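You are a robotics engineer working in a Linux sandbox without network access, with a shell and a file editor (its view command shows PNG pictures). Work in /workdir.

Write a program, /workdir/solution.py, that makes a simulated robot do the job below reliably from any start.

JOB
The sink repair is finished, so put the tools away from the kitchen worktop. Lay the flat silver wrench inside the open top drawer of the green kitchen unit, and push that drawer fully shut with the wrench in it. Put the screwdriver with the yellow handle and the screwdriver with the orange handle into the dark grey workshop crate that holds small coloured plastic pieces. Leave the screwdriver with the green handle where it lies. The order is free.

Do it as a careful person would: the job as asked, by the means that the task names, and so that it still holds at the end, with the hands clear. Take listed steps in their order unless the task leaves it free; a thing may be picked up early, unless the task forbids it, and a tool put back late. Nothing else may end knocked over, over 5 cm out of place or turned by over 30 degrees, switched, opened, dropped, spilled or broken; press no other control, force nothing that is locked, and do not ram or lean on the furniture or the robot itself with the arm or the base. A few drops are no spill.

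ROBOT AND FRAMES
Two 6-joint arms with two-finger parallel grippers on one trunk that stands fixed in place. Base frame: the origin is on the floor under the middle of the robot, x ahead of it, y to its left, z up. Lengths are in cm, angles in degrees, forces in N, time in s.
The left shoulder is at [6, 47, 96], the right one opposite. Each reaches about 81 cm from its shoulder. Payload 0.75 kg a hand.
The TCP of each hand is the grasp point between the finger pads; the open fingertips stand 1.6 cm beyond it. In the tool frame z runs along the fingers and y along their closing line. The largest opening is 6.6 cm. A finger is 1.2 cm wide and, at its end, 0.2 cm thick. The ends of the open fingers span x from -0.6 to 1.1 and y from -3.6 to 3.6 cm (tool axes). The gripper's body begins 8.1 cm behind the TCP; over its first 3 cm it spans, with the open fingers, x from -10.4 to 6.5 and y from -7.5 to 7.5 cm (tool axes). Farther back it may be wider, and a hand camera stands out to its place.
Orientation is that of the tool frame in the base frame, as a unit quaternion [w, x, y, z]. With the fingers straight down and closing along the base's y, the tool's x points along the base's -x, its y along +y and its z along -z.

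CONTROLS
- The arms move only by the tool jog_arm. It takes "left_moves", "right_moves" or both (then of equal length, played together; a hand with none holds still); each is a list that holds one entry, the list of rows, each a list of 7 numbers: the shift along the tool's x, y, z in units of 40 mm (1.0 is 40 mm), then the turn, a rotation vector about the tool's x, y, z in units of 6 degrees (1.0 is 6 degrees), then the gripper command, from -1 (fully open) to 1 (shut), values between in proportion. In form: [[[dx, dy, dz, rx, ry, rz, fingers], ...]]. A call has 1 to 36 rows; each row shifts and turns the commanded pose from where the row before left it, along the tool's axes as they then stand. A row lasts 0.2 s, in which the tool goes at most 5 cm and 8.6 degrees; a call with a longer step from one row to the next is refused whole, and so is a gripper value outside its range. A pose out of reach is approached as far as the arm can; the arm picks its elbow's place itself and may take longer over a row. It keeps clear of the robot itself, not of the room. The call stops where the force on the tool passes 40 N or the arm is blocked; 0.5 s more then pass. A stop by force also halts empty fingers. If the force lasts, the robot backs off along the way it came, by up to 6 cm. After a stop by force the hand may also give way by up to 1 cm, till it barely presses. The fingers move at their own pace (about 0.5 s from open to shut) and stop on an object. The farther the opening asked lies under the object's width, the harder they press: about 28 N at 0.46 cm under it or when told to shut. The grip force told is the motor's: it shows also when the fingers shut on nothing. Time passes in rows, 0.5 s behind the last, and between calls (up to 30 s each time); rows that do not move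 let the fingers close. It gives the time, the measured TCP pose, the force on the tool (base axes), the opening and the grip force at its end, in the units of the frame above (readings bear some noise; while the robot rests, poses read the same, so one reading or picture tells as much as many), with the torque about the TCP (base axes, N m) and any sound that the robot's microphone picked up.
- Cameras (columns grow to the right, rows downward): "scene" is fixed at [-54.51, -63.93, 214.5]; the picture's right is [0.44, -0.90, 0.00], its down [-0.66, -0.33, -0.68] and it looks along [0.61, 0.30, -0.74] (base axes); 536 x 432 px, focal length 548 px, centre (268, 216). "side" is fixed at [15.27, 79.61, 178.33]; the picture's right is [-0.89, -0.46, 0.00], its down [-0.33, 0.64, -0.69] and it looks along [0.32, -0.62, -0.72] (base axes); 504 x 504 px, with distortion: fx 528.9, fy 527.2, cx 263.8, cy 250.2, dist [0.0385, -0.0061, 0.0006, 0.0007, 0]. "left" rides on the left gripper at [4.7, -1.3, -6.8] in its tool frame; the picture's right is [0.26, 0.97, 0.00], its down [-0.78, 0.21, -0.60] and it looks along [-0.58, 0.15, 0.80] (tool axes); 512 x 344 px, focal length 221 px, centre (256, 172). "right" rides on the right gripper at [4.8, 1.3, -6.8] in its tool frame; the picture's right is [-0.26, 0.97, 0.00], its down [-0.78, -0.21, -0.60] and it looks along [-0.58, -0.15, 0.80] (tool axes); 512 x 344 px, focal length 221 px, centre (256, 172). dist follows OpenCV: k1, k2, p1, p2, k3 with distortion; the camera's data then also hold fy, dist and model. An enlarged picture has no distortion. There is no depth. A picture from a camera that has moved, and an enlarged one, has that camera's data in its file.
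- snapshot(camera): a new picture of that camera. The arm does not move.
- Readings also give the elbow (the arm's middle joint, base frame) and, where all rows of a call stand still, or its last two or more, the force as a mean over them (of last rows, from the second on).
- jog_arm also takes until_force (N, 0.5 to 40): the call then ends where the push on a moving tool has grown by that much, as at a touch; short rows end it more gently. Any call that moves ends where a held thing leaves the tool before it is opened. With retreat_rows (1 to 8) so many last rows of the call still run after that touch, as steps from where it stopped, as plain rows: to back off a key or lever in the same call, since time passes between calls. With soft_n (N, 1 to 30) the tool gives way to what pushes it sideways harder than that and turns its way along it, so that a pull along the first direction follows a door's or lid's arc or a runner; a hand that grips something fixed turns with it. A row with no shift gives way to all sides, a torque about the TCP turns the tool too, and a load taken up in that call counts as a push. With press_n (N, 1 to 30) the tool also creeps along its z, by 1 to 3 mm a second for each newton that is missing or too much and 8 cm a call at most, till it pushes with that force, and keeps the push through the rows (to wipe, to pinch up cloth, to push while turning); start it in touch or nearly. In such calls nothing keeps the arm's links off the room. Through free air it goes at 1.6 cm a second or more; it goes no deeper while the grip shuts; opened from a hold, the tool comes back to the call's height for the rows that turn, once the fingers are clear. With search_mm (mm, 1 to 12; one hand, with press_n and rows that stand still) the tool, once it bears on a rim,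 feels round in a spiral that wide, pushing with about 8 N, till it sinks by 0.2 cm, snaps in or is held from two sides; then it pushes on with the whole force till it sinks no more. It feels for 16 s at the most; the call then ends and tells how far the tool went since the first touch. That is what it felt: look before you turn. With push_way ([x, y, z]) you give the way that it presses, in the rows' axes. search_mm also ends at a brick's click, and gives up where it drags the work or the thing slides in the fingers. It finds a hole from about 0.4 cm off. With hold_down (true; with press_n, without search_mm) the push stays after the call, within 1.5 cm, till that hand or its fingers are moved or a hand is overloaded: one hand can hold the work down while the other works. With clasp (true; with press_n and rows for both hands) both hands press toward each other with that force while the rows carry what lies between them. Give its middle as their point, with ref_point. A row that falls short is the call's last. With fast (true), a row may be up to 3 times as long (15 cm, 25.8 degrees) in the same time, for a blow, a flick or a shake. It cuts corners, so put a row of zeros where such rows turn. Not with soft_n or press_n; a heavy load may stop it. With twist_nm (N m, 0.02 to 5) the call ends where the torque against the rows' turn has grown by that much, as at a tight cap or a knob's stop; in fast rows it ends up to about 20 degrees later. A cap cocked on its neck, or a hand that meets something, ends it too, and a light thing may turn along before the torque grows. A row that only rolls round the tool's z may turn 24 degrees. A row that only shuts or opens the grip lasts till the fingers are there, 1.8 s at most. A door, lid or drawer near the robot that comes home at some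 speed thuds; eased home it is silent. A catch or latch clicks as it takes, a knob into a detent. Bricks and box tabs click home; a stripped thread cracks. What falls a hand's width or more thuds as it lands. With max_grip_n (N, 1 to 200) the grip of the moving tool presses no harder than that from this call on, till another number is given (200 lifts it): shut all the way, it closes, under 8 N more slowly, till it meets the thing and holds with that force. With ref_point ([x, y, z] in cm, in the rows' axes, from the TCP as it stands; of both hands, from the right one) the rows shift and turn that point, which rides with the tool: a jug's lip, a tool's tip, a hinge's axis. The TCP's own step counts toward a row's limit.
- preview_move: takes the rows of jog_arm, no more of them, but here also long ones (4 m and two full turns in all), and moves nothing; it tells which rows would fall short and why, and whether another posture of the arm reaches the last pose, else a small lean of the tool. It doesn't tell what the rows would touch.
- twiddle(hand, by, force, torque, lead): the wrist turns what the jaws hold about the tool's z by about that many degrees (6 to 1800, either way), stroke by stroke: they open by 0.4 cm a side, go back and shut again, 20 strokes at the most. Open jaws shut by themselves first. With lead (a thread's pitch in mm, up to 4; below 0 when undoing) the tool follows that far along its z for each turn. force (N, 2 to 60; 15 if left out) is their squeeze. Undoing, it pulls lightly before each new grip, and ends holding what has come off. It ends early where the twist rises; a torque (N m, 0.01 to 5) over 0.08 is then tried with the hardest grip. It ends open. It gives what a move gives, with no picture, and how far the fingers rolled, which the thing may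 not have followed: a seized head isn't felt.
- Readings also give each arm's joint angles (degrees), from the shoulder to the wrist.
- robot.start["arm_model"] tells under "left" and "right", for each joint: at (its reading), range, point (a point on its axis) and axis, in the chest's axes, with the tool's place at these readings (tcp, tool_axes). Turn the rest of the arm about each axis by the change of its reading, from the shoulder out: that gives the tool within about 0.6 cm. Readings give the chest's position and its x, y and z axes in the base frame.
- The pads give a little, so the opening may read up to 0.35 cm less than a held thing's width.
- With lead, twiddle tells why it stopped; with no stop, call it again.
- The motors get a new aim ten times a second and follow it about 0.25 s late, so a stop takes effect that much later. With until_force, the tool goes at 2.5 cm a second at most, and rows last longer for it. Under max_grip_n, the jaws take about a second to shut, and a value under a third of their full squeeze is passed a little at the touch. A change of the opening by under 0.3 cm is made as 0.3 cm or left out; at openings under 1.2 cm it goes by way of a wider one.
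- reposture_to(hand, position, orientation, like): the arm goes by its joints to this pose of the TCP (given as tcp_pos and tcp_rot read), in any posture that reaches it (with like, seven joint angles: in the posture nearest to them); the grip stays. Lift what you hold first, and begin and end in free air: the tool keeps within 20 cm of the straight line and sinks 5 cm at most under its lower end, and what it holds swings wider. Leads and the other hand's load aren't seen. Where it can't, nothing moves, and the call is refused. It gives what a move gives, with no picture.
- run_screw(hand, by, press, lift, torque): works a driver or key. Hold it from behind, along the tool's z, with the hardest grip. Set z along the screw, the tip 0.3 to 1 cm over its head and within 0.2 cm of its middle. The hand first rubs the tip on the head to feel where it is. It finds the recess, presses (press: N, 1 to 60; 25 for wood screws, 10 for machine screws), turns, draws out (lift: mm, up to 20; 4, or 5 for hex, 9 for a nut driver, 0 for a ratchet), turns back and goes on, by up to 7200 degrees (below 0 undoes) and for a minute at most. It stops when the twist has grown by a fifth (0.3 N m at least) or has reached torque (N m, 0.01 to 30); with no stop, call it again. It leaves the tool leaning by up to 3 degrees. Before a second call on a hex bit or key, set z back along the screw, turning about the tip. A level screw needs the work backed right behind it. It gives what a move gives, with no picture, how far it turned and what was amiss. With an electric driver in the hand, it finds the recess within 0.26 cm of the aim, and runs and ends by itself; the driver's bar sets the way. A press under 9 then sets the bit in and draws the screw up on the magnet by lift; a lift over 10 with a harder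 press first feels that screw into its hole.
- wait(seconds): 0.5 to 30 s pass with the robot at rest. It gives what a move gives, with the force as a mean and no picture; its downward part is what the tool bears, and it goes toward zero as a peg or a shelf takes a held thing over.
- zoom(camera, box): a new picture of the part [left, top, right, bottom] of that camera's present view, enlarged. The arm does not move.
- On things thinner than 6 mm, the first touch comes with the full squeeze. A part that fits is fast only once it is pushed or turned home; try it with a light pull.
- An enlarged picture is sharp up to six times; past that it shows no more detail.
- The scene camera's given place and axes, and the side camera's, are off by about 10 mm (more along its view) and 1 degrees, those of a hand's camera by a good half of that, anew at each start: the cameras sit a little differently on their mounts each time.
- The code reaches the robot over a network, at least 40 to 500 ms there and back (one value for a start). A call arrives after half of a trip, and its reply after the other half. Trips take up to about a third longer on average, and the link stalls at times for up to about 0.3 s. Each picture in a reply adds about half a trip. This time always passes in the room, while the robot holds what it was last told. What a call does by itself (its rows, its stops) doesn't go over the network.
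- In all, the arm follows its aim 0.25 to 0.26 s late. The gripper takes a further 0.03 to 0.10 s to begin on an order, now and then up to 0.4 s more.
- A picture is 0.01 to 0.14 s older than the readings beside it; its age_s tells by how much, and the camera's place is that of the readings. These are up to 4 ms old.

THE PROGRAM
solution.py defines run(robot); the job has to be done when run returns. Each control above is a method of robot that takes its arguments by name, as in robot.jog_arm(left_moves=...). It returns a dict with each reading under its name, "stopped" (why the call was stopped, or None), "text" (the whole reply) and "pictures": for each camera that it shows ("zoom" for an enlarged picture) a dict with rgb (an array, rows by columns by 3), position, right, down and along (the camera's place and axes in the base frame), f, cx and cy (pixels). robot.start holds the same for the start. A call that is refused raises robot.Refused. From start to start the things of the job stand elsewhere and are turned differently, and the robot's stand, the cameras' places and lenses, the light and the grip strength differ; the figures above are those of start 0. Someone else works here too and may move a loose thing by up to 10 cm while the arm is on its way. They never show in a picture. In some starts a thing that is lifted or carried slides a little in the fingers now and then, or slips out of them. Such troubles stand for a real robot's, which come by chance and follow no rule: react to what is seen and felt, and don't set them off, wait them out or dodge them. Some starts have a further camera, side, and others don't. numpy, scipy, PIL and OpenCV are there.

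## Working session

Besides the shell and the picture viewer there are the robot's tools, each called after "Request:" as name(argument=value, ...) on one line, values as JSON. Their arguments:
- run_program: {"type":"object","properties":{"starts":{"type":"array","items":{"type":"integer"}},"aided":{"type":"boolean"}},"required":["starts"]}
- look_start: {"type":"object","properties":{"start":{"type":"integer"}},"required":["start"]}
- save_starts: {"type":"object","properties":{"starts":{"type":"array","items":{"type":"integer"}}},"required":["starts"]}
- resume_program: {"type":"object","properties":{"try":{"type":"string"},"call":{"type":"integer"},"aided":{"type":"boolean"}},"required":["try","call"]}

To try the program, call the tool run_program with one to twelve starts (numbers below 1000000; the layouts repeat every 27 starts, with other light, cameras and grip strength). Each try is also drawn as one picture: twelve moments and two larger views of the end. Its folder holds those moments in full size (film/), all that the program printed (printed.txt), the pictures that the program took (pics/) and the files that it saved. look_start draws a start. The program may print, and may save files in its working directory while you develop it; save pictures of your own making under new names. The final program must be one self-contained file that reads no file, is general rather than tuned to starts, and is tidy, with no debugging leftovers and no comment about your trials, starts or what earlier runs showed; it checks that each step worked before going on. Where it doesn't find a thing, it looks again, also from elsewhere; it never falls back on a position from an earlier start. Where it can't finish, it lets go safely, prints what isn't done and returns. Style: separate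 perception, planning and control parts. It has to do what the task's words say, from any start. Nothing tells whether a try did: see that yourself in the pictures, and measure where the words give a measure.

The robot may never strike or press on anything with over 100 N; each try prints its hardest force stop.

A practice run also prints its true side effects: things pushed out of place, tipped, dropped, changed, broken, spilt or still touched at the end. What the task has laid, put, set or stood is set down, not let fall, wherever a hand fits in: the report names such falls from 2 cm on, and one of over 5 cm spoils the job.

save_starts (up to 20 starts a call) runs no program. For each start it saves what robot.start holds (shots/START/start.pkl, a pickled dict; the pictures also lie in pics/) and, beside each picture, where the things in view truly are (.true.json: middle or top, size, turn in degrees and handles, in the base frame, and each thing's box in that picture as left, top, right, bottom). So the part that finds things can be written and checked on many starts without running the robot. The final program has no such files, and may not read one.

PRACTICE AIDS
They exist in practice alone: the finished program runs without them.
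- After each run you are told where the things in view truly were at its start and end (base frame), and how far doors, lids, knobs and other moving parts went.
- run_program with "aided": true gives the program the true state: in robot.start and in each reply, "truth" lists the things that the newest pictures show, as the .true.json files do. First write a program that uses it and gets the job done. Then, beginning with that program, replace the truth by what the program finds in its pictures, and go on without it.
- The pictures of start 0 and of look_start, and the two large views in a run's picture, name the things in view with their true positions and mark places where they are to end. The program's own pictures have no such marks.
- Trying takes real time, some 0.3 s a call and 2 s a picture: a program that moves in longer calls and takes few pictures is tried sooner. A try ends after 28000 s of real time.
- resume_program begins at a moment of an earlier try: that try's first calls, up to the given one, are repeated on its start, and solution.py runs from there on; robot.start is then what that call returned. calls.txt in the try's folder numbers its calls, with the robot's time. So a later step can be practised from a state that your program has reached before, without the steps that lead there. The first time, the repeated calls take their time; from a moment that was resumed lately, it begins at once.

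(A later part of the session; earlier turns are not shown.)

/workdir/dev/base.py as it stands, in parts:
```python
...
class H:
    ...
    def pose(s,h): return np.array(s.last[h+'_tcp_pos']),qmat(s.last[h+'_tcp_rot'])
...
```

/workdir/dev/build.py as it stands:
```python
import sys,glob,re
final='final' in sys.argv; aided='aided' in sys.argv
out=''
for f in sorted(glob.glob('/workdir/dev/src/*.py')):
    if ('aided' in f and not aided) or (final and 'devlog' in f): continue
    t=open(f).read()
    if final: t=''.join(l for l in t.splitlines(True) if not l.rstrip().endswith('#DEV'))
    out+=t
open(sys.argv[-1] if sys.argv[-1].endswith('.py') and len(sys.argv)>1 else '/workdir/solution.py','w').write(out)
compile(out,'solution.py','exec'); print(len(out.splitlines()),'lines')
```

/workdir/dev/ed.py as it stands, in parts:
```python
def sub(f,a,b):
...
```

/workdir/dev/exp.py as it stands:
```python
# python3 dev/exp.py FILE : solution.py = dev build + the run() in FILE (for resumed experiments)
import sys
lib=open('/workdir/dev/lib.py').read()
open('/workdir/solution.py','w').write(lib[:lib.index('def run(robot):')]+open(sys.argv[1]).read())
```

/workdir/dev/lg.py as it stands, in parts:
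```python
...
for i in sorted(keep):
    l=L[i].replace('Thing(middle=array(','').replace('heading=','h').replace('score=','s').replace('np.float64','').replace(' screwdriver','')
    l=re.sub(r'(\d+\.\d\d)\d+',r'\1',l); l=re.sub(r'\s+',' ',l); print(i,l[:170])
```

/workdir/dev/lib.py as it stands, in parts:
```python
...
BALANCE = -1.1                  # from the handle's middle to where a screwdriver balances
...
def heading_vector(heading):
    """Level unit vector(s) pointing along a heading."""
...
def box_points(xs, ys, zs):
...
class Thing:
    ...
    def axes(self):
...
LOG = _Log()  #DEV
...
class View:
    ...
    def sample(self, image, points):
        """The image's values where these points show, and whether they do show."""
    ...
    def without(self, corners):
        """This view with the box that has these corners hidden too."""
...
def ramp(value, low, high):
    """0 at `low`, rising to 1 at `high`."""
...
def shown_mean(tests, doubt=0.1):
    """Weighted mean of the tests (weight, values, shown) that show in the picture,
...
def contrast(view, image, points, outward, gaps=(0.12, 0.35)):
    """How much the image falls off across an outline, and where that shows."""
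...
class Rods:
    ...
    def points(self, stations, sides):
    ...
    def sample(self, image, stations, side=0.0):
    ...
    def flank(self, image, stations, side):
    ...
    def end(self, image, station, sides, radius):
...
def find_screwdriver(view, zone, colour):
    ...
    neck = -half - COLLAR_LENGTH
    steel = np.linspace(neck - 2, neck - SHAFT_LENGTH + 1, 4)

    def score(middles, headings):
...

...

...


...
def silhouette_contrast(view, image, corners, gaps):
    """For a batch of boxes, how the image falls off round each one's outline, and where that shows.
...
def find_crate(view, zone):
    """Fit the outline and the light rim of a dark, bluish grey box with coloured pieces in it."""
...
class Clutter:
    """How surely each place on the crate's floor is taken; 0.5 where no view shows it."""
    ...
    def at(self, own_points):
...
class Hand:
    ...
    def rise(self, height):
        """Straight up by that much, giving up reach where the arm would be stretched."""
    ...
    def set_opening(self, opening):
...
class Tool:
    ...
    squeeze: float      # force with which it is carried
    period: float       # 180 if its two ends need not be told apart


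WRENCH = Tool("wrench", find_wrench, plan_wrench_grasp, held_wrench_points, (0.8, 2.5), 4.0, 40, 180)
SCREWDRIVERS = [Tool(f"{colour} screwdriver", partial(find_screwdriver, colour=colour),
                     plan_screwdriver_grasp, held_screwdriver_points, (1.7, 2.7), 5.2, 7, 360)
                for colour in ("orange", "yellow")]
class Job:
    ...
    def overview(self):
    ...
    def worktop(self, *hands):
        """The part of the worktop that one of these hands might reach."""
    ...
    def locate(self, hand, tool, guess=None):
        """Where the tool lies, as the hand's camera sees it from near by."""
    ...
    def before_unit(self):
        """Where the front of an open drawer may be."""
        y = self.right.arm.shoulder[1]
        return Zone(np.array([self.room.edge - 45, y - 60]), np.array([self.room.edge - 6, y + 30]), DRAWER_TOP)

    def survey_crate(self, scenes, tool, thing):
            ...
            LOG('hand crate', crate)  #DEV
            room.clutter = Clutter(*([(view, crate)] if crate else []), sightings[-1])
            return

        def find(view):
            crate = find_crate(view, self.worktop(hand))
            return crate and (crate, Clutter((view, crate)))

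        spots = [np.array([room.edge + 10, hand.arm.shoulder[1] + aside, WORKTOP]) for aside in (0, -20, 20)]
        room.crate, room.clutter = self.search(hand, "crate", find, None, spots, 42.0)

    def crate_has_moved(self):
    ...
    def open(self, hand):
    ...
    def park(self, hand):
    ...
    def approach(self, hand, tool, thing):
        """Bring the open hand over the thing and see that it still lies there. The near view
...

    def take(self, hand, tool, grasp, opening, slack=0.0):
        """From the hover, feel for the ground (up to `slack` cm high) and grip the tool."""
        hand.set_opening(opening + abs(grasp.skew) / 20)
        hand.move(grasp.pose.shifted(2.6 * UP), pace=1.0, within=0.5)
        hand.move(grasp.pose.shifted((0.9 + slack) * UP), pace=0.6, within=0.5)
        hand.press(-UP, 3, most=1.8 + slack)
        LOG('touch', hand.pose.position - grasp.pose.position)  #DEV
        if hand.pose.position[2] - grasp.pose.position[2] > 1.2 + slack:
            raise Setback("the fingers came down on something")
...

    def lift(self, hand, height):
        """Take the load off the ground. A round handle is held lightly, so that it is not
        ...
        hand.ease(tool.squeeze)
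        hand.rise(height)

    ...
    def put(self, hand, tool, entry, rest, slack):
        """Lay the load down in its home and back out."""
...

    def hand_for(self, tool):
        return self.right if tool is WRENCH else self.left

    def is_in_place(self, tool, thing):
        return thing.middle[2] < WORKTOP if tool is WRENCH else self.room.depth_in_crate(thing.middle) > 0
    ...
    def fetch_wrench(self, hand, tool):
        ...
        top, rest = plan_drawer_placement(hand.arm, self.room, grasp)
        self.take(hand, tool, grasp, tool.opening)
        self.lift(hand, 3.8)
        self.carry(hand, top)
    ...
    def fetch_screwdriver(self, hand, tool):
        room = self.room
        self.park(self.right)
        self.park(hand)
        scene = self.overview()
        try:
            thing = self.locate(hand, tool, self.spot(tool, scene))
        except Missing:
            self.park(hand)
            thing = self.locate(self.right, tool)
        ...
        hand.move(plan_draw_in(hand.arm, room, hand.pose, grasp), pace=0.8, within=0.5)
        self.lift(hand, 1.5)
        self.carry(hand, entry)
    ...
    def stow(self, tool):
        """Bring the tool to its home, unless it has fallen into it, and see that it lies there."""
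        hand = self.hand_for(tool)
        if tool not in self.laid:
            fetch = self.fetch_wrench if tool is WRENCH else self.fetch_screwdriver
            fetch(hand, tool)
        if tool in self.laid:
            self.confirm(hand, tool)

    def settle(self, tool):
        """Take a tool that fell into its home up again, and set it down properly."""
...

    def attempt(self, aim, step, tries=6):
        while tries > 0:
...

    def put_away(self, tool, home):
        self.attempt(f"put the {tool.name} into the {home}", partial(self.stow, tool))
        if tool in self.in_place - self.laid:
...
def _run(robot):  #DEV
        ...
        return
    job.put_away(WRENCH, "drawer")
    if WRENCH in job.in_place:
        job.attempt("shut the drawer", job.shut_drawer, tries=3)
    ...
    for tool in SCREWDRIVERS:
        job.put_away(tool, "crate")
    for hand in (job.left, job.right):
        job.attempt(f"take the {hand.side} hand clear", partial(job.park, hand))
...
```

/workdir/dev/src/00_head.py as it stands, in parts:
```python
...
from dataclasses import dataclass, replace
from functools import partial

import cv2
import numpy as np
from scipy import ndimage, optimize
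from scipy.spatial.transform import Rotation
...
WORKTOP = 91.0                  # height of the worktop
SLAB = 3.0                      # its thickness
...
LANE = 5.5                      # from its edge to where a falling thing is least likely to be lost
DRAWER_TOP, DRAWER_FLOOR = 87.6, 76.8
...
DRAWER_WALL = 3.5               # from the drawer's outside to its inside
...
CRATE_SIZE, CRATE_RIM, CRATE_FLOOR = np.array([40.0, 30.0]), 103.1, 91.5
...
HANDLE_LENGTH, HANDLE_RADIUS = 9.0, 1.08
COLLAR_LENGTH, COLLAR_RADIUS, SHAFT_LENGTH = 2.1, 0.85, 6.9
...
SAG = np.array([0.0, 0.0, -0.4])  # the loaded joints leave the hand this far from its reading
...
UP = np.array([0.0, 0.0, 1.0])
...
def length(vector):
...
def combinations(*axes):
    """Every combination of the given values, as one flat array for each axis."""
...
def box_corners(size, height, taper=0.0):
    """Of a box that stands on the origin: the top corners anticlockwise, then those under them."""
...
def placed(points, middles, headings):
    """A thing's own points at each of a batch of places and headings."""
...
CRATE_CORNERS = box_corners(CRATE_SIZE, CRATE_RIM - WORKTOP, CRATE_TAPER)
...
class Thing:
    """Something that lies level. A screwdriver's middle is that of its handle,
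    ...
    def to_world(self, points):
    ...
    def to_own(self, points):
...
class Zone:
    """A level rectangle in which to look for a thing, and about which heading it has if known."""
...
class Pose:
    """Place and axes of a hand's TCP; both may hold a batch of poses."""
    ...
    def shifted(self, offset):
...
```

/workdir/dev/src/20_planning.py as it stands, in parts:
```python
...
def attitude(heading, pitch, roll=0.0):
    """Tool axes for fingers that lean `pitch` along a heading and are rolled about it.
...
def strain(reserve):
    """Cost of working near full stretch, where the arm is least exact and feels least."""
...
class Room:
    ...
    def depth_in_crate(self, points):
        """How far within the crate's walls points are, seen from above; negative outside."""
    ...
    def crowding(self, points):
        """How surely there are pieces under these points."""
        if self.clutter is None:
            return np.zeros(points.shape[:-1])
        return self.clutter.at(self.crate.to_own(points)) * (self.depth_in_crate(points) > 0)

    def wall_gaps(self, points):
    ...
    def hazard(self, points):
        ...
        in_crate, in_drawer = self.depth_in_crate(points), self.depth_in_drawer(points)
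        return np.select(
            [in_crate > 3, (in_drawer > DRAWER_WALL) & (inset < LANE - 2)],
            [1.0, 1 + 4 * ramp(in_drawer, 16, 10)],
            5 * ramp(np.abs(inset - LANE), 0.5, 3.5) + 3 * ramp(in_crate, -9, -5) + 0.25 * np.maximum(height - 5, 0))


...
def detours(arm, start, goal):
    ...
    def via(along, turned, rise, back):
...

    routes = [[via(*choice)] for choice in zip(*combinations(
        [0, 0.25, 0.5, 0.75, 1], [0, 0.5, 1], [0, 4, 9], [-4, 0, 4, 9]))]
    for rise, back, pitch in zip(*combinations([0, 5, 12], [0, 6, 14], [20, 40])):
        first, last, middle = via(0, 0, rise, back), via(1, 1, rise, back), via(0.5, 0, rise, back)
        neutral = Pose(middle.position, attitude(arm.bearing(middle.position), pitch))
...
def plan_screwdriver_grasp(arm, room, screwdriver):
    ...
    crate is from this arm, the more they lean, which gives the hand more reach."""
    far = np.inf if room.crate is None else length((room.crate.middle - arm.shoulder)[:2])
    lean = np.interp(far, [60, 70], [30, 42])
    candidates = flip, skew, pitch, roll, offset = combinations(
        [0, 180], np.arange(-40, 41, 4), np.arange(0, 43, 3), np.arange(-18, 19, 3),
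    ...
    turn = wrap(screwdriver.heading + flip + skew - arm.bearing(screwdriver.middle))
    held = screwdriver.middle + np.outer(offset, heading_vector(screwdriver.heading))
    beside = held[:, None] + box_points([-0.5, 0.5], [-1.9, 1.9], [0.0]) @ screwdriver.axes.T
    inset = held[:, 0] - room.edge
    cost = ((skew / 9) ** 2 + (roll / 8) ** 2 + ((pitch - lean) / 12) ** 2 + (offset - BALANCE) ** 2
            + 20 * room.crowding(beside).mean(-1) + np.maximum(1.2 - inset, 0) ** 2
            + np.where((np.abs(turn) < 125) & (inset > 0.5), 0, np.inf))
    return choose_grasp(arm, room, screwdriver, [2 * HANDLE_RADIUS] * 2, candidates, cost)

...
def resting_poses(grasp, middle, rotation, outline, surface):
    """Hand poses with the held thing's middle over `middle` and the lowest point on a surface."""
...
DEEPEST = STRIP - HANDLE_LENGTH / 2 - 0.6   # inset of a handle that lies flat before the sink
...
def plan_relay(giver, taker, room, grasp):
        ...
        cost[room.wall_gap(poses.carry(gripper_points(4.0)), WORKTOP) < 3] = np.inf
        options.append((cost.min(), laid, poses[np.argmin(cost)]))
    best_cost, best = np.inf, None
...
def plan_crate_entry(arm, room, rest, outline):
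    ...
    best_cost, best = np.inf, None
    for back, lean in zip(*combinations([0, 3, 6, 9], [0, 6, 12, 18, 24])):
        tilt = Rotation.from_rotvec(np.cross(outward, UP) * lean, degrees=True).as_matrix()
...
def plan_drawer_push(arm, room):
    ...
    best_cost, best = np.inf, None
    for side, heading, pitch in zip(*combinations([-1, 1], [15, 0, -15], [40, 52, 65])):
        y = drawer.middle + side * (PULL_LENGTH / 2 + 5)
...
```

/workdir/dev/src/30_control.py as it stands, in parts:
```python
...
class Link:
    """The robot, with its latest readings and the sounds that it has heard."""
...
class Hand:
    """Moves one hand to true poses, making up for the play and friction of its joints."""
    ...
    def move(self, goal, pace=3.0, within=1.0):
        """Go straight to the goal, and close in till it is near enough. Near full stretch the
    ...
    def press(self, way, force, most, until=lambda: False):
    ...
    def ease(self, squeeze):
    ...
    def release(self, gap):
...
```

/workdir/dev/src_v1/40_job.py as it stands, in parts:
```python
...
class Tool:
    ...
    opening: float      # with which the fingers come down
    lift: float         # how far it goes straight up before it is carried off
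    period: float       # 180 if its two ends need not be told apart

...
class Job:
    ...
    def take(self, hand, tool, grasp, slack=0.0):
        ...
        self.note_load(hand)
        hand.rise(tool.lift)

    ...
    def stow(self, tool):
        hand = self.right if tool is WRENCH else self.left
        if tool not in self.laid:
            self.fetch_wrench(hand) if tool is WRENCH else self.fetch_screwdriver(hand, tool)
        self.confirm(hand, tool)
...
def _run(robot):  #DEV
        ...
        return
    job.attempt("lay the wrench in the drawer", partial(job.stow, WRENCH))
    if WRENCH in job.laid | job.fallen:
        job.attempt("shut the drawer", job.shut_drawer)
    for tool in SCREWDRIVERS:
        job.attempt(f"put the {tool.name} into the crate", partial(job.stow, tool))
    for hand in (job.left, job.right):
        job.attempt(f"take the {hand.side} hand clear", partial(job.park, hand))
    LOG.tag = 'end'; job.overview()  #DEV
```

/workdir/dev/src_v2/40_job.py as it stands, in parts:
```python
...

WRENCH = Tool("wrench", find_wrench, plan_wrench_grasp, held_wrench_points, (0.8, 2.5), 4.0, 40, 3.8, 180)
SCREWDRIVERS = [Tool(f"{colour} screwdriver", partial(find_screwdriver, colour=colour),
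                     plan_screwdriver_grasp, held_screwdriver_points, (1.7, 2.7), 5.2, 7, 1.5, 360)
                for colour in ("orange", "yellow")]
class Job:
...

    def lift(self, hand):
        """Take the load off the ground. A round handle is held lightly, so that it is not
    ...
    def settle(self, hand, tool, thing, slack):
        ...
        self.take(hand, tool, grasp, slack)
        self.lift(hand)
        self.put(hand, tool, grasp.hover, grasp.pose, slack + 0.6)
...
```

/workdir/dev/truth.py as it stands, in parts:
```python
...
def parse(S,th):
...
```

Request:
run_program(starts=[16,23,13], aided=true)

```text
start 16: the program ran to its end; ended at 176 s after 111 calls; force stops 0; side effects: driver was dropped, not set down; screwdriver was let fall 17 cm into its place; picture: runs/029_start16/film.png
truly, at the start (base frame, cm): ten millimeter wrench middle [63.6, -36.6, 91.3], turned -125.0 degrees; top kitchen unit drawer inside top [54.8, -72.9, 76.8], turned -90.0 degrees; top kitchen unit drawer middle [48.2, -72.9, 78.7], slid to 32.0 (shut 0.0, open 47.5); screwdriver middle [52.0, -5.3, 92.1], turned 82.0 degrees; scrap crate middle [80.7, 49.2, 97.0], turned 1.0 degrees; screwdriver middle [52.0, 15.7, 92.1], turned 82.0 degrees; failed print middle [66.3, 55.4, 92.6], turned 84.0 degrees; failed print middle [67.3, 48.8, 92.6], turned 161.0 degrees; failed print middle [65.2, 60.1, 92.6], turned -3.0 degrees
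truly, at the end (base frame, cm): ten millimeter wrench middle [76.2, -64.6, 77.0], turned -179.0 degrees; top kitchen unit drawer middle [80.2, -72.9, 78.7], slid to -0.0 (shut 0.0, open 47.5); screwdriver middle [52.0, -5.3, 92.1], turned 82.0 degrees; scrap crate middle [80.7, 49.2, 97.0], turned 1.0 degrees; screwdriver middle [75.6, 53.1, 92.6], turned 27.0 degrees
truly, parts that move: top kitchen unit drawer slides from 0 (shut) to 475 (open) mm: 320 at the start, 0 to 320 on the way, -0 at the end; toaster browning dial turns from 0 (shut) to 250 (open) degrees: 100 at the start, 100 to 100 on the way, 100 at the end; second kitchen unit drawer slides from 0 (shut) to 475 (open) mm: 0 at the start, 0 to 0 on the way, 0 at the end; toaster lever slides from 0 (shut) to 76 (open) mm: -0 at the start, -0 to -0 on the way, -0 at the end
While trying to put the orange screwdriver into the crate: it slipped out of the fingers.
While trying to set the fallen orange screwdriver down properly: the orange screwdriver is out of reach.
Not done: set the fallen orange screwdriver down properly.

start 23: the program ran to its end; ended at 230 s after 157 calls; force stops 0; side effects: driver was dropped, not set down; screwdriver was let fall 14 cm into its place; picture: runs/029_start23/film.png
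truly, at the start (base frame, cm): ten millimeter wrench middle [68.0, -23.9, 91.3], turned 88.0 degrees; top kitchen unit drawer inside top [54.8, -62.9, 76.8], turned -90.0 degrees; top kitchen unit drawer middle [48.2, -62.9, 78.7], slid to 32.0 (shut 0.0, open 47.5); screwdriver middle [52.0, 4.7, 92.1], turned 82.0 degrees; scrap crate middle [78.4, 49.4, 97.2], turned 178.0 degrees; screwdriver middle [52.0, 25.7, 92.1], turned 82.0 degrees; failed print middle [62.2, 53.2, 92.8], turned 151.0 degrees; failed print middle [63.7, 48.5, 92.8], turned 50.0 degrees; failed print middle [62.6, 58.6, 92.7], turned 1.0 degrees; failed print middle [65.1, 39.9, 92.9], turned 120.0 degrees
truly, at the end (base frame, cm): ten millimeter wrench middle [74.6, -55.9, 77.0], turned -1.0 degrees; top kitchen unit drawer middle [80.2, -62.9, 78.7], slid to 0.0 (shut 0.0, open 47.5); screwdriver middle [52.0, 4.7, 92.1], turned 82.0 degrees; scrap crate middle [78.4, 49.4, 97.2], turned 178.0 degrees; screwdriver middle [70.7, 44.0, 92.8], turned 78.0 degrees
truly, parts that move: top kitchen unit drawer slides from 0 (shut) to 475 (open) mm: 320 at the start, 0 to 320 on the way, 0 at the end; toaster cancel button slides from 0 (shut) to 2 (open) mm: -0 at the start, -0 to -0 on the way, -0 at the end; toaster browning dial turns from 0 (shut) to 250 (open) degrees: 100 at the start, 100 to 100 on the way, 100 at the end; second kitchen unit drawer slides from 0 (shut) to 475 (open) mm: 0 at the start, 0 to 0 on the way, 0 at the end; toaster lever slides from 0 (shut) to 76 (open) mm: -0 at the start, -0 to -0 on the way, -0 at the end; third kitchen unit drawer slides from 0 (shut) to 475 (open) mm: 0 at the start, 0 to 0 on the way, 0 at the end
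While trying to put the orange screwdriver into the crate: it slipped out of the fingers.

start 13: the program ran to its end; ended at 288 s after 184 calls; force stops 0; side effects: driver was dropped, not set down; screwdriver was let fall 16 cm into its place; picture: runs/029_start13/film.png
truly, at the start (base frame, cm): ten millimeter wrench middle [66.6, -37.9, 91.3], turned -74.0 degrees; top kitchen unit drawer inside top [54.8, -72.8, 76.8], turned -90.0 degrees; top kitchen unit drawer middle [48.2, -72.8, 78.7], slid to 32.0 (shut 0.0, open 47.5); screwdriver middle [52.0, -5.3, 92.1], turned 82.0 degrees; scrap crate middle [74.7, 48.7, 97.0], turned 1.0 degrees; screwdriver middle [52.0, 15.7, 92.1], turned 82.0 degrees; failed print middle [61.3, 48.3, 92.6], turned 161.0 degrees; failed print middle [60.3, 55.0, 92.6], turned 84.0 degrees; failed print middle [60.7, 39.2, 92.6], turned 80.0 degrees; failed print middle [59.2, 59.7, 92.6], turned -3.0 degrees; failed print middle [64.5, 52.4, 92.6], turned 5.0 degrees; failed print middle [65.4, 40.3, 92.6], turned -40.0 degrees; failed print middle [64.0, 60.0, 92.6], turned 164.0 degrees
truly, at the end (base frame, cm): ten millimeter wrench middle [77.2, -62.0, 77.0], turned -152.0 degrees; top kitchen unit drawer middle [80.2, -72.8, 78.7], slid to -0.0 (shut 0.0, open 47.5); screwdriver middle [52.0, -5.3, 92.1], turned 82.0 degrees; scrap crate middle [74.7, 48.7, 97.0], turned 1.0 degrees; screwdriver middle [65.6, 49.6, 92.6], turned -106.0 degrees; failed print middle [59.2, 59.7, 92.6], turned -3.0 degrees
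truly, parts that move: top kitchen unit drawer slides from 0 (shut) to 475 (open) mm: 320 at the start, -0 to 320 on the way, -0 at the end; second kitchen unit drawer slides from 0 (shut) to 475 (open) mm: 0 at the start, 0 to 0 on the way, 0 at the end; toaster browning dial turns from 0 (shut) to 250 (open) degrees: 100 at the start, 100 to 100 on the way, 100 at the end; toaster lever slides from 0 (shut) to 76 (open) mm: -0 at the start, -0 to -0 on the way, -0 at the end; third kitchen unit drawer slides from 0 (shut) to 475 (open) mm: 0 at the start, 0 to 0 on the way, 0 at the end
While trying to put the orange screwdriver into the crate: it slipped out of the fingers.
While trying to set the fallen orange screwdriver down properly: the orange screwdriver is not to be seen.
Not done: set the fallen orange screwdriver down properly.
```

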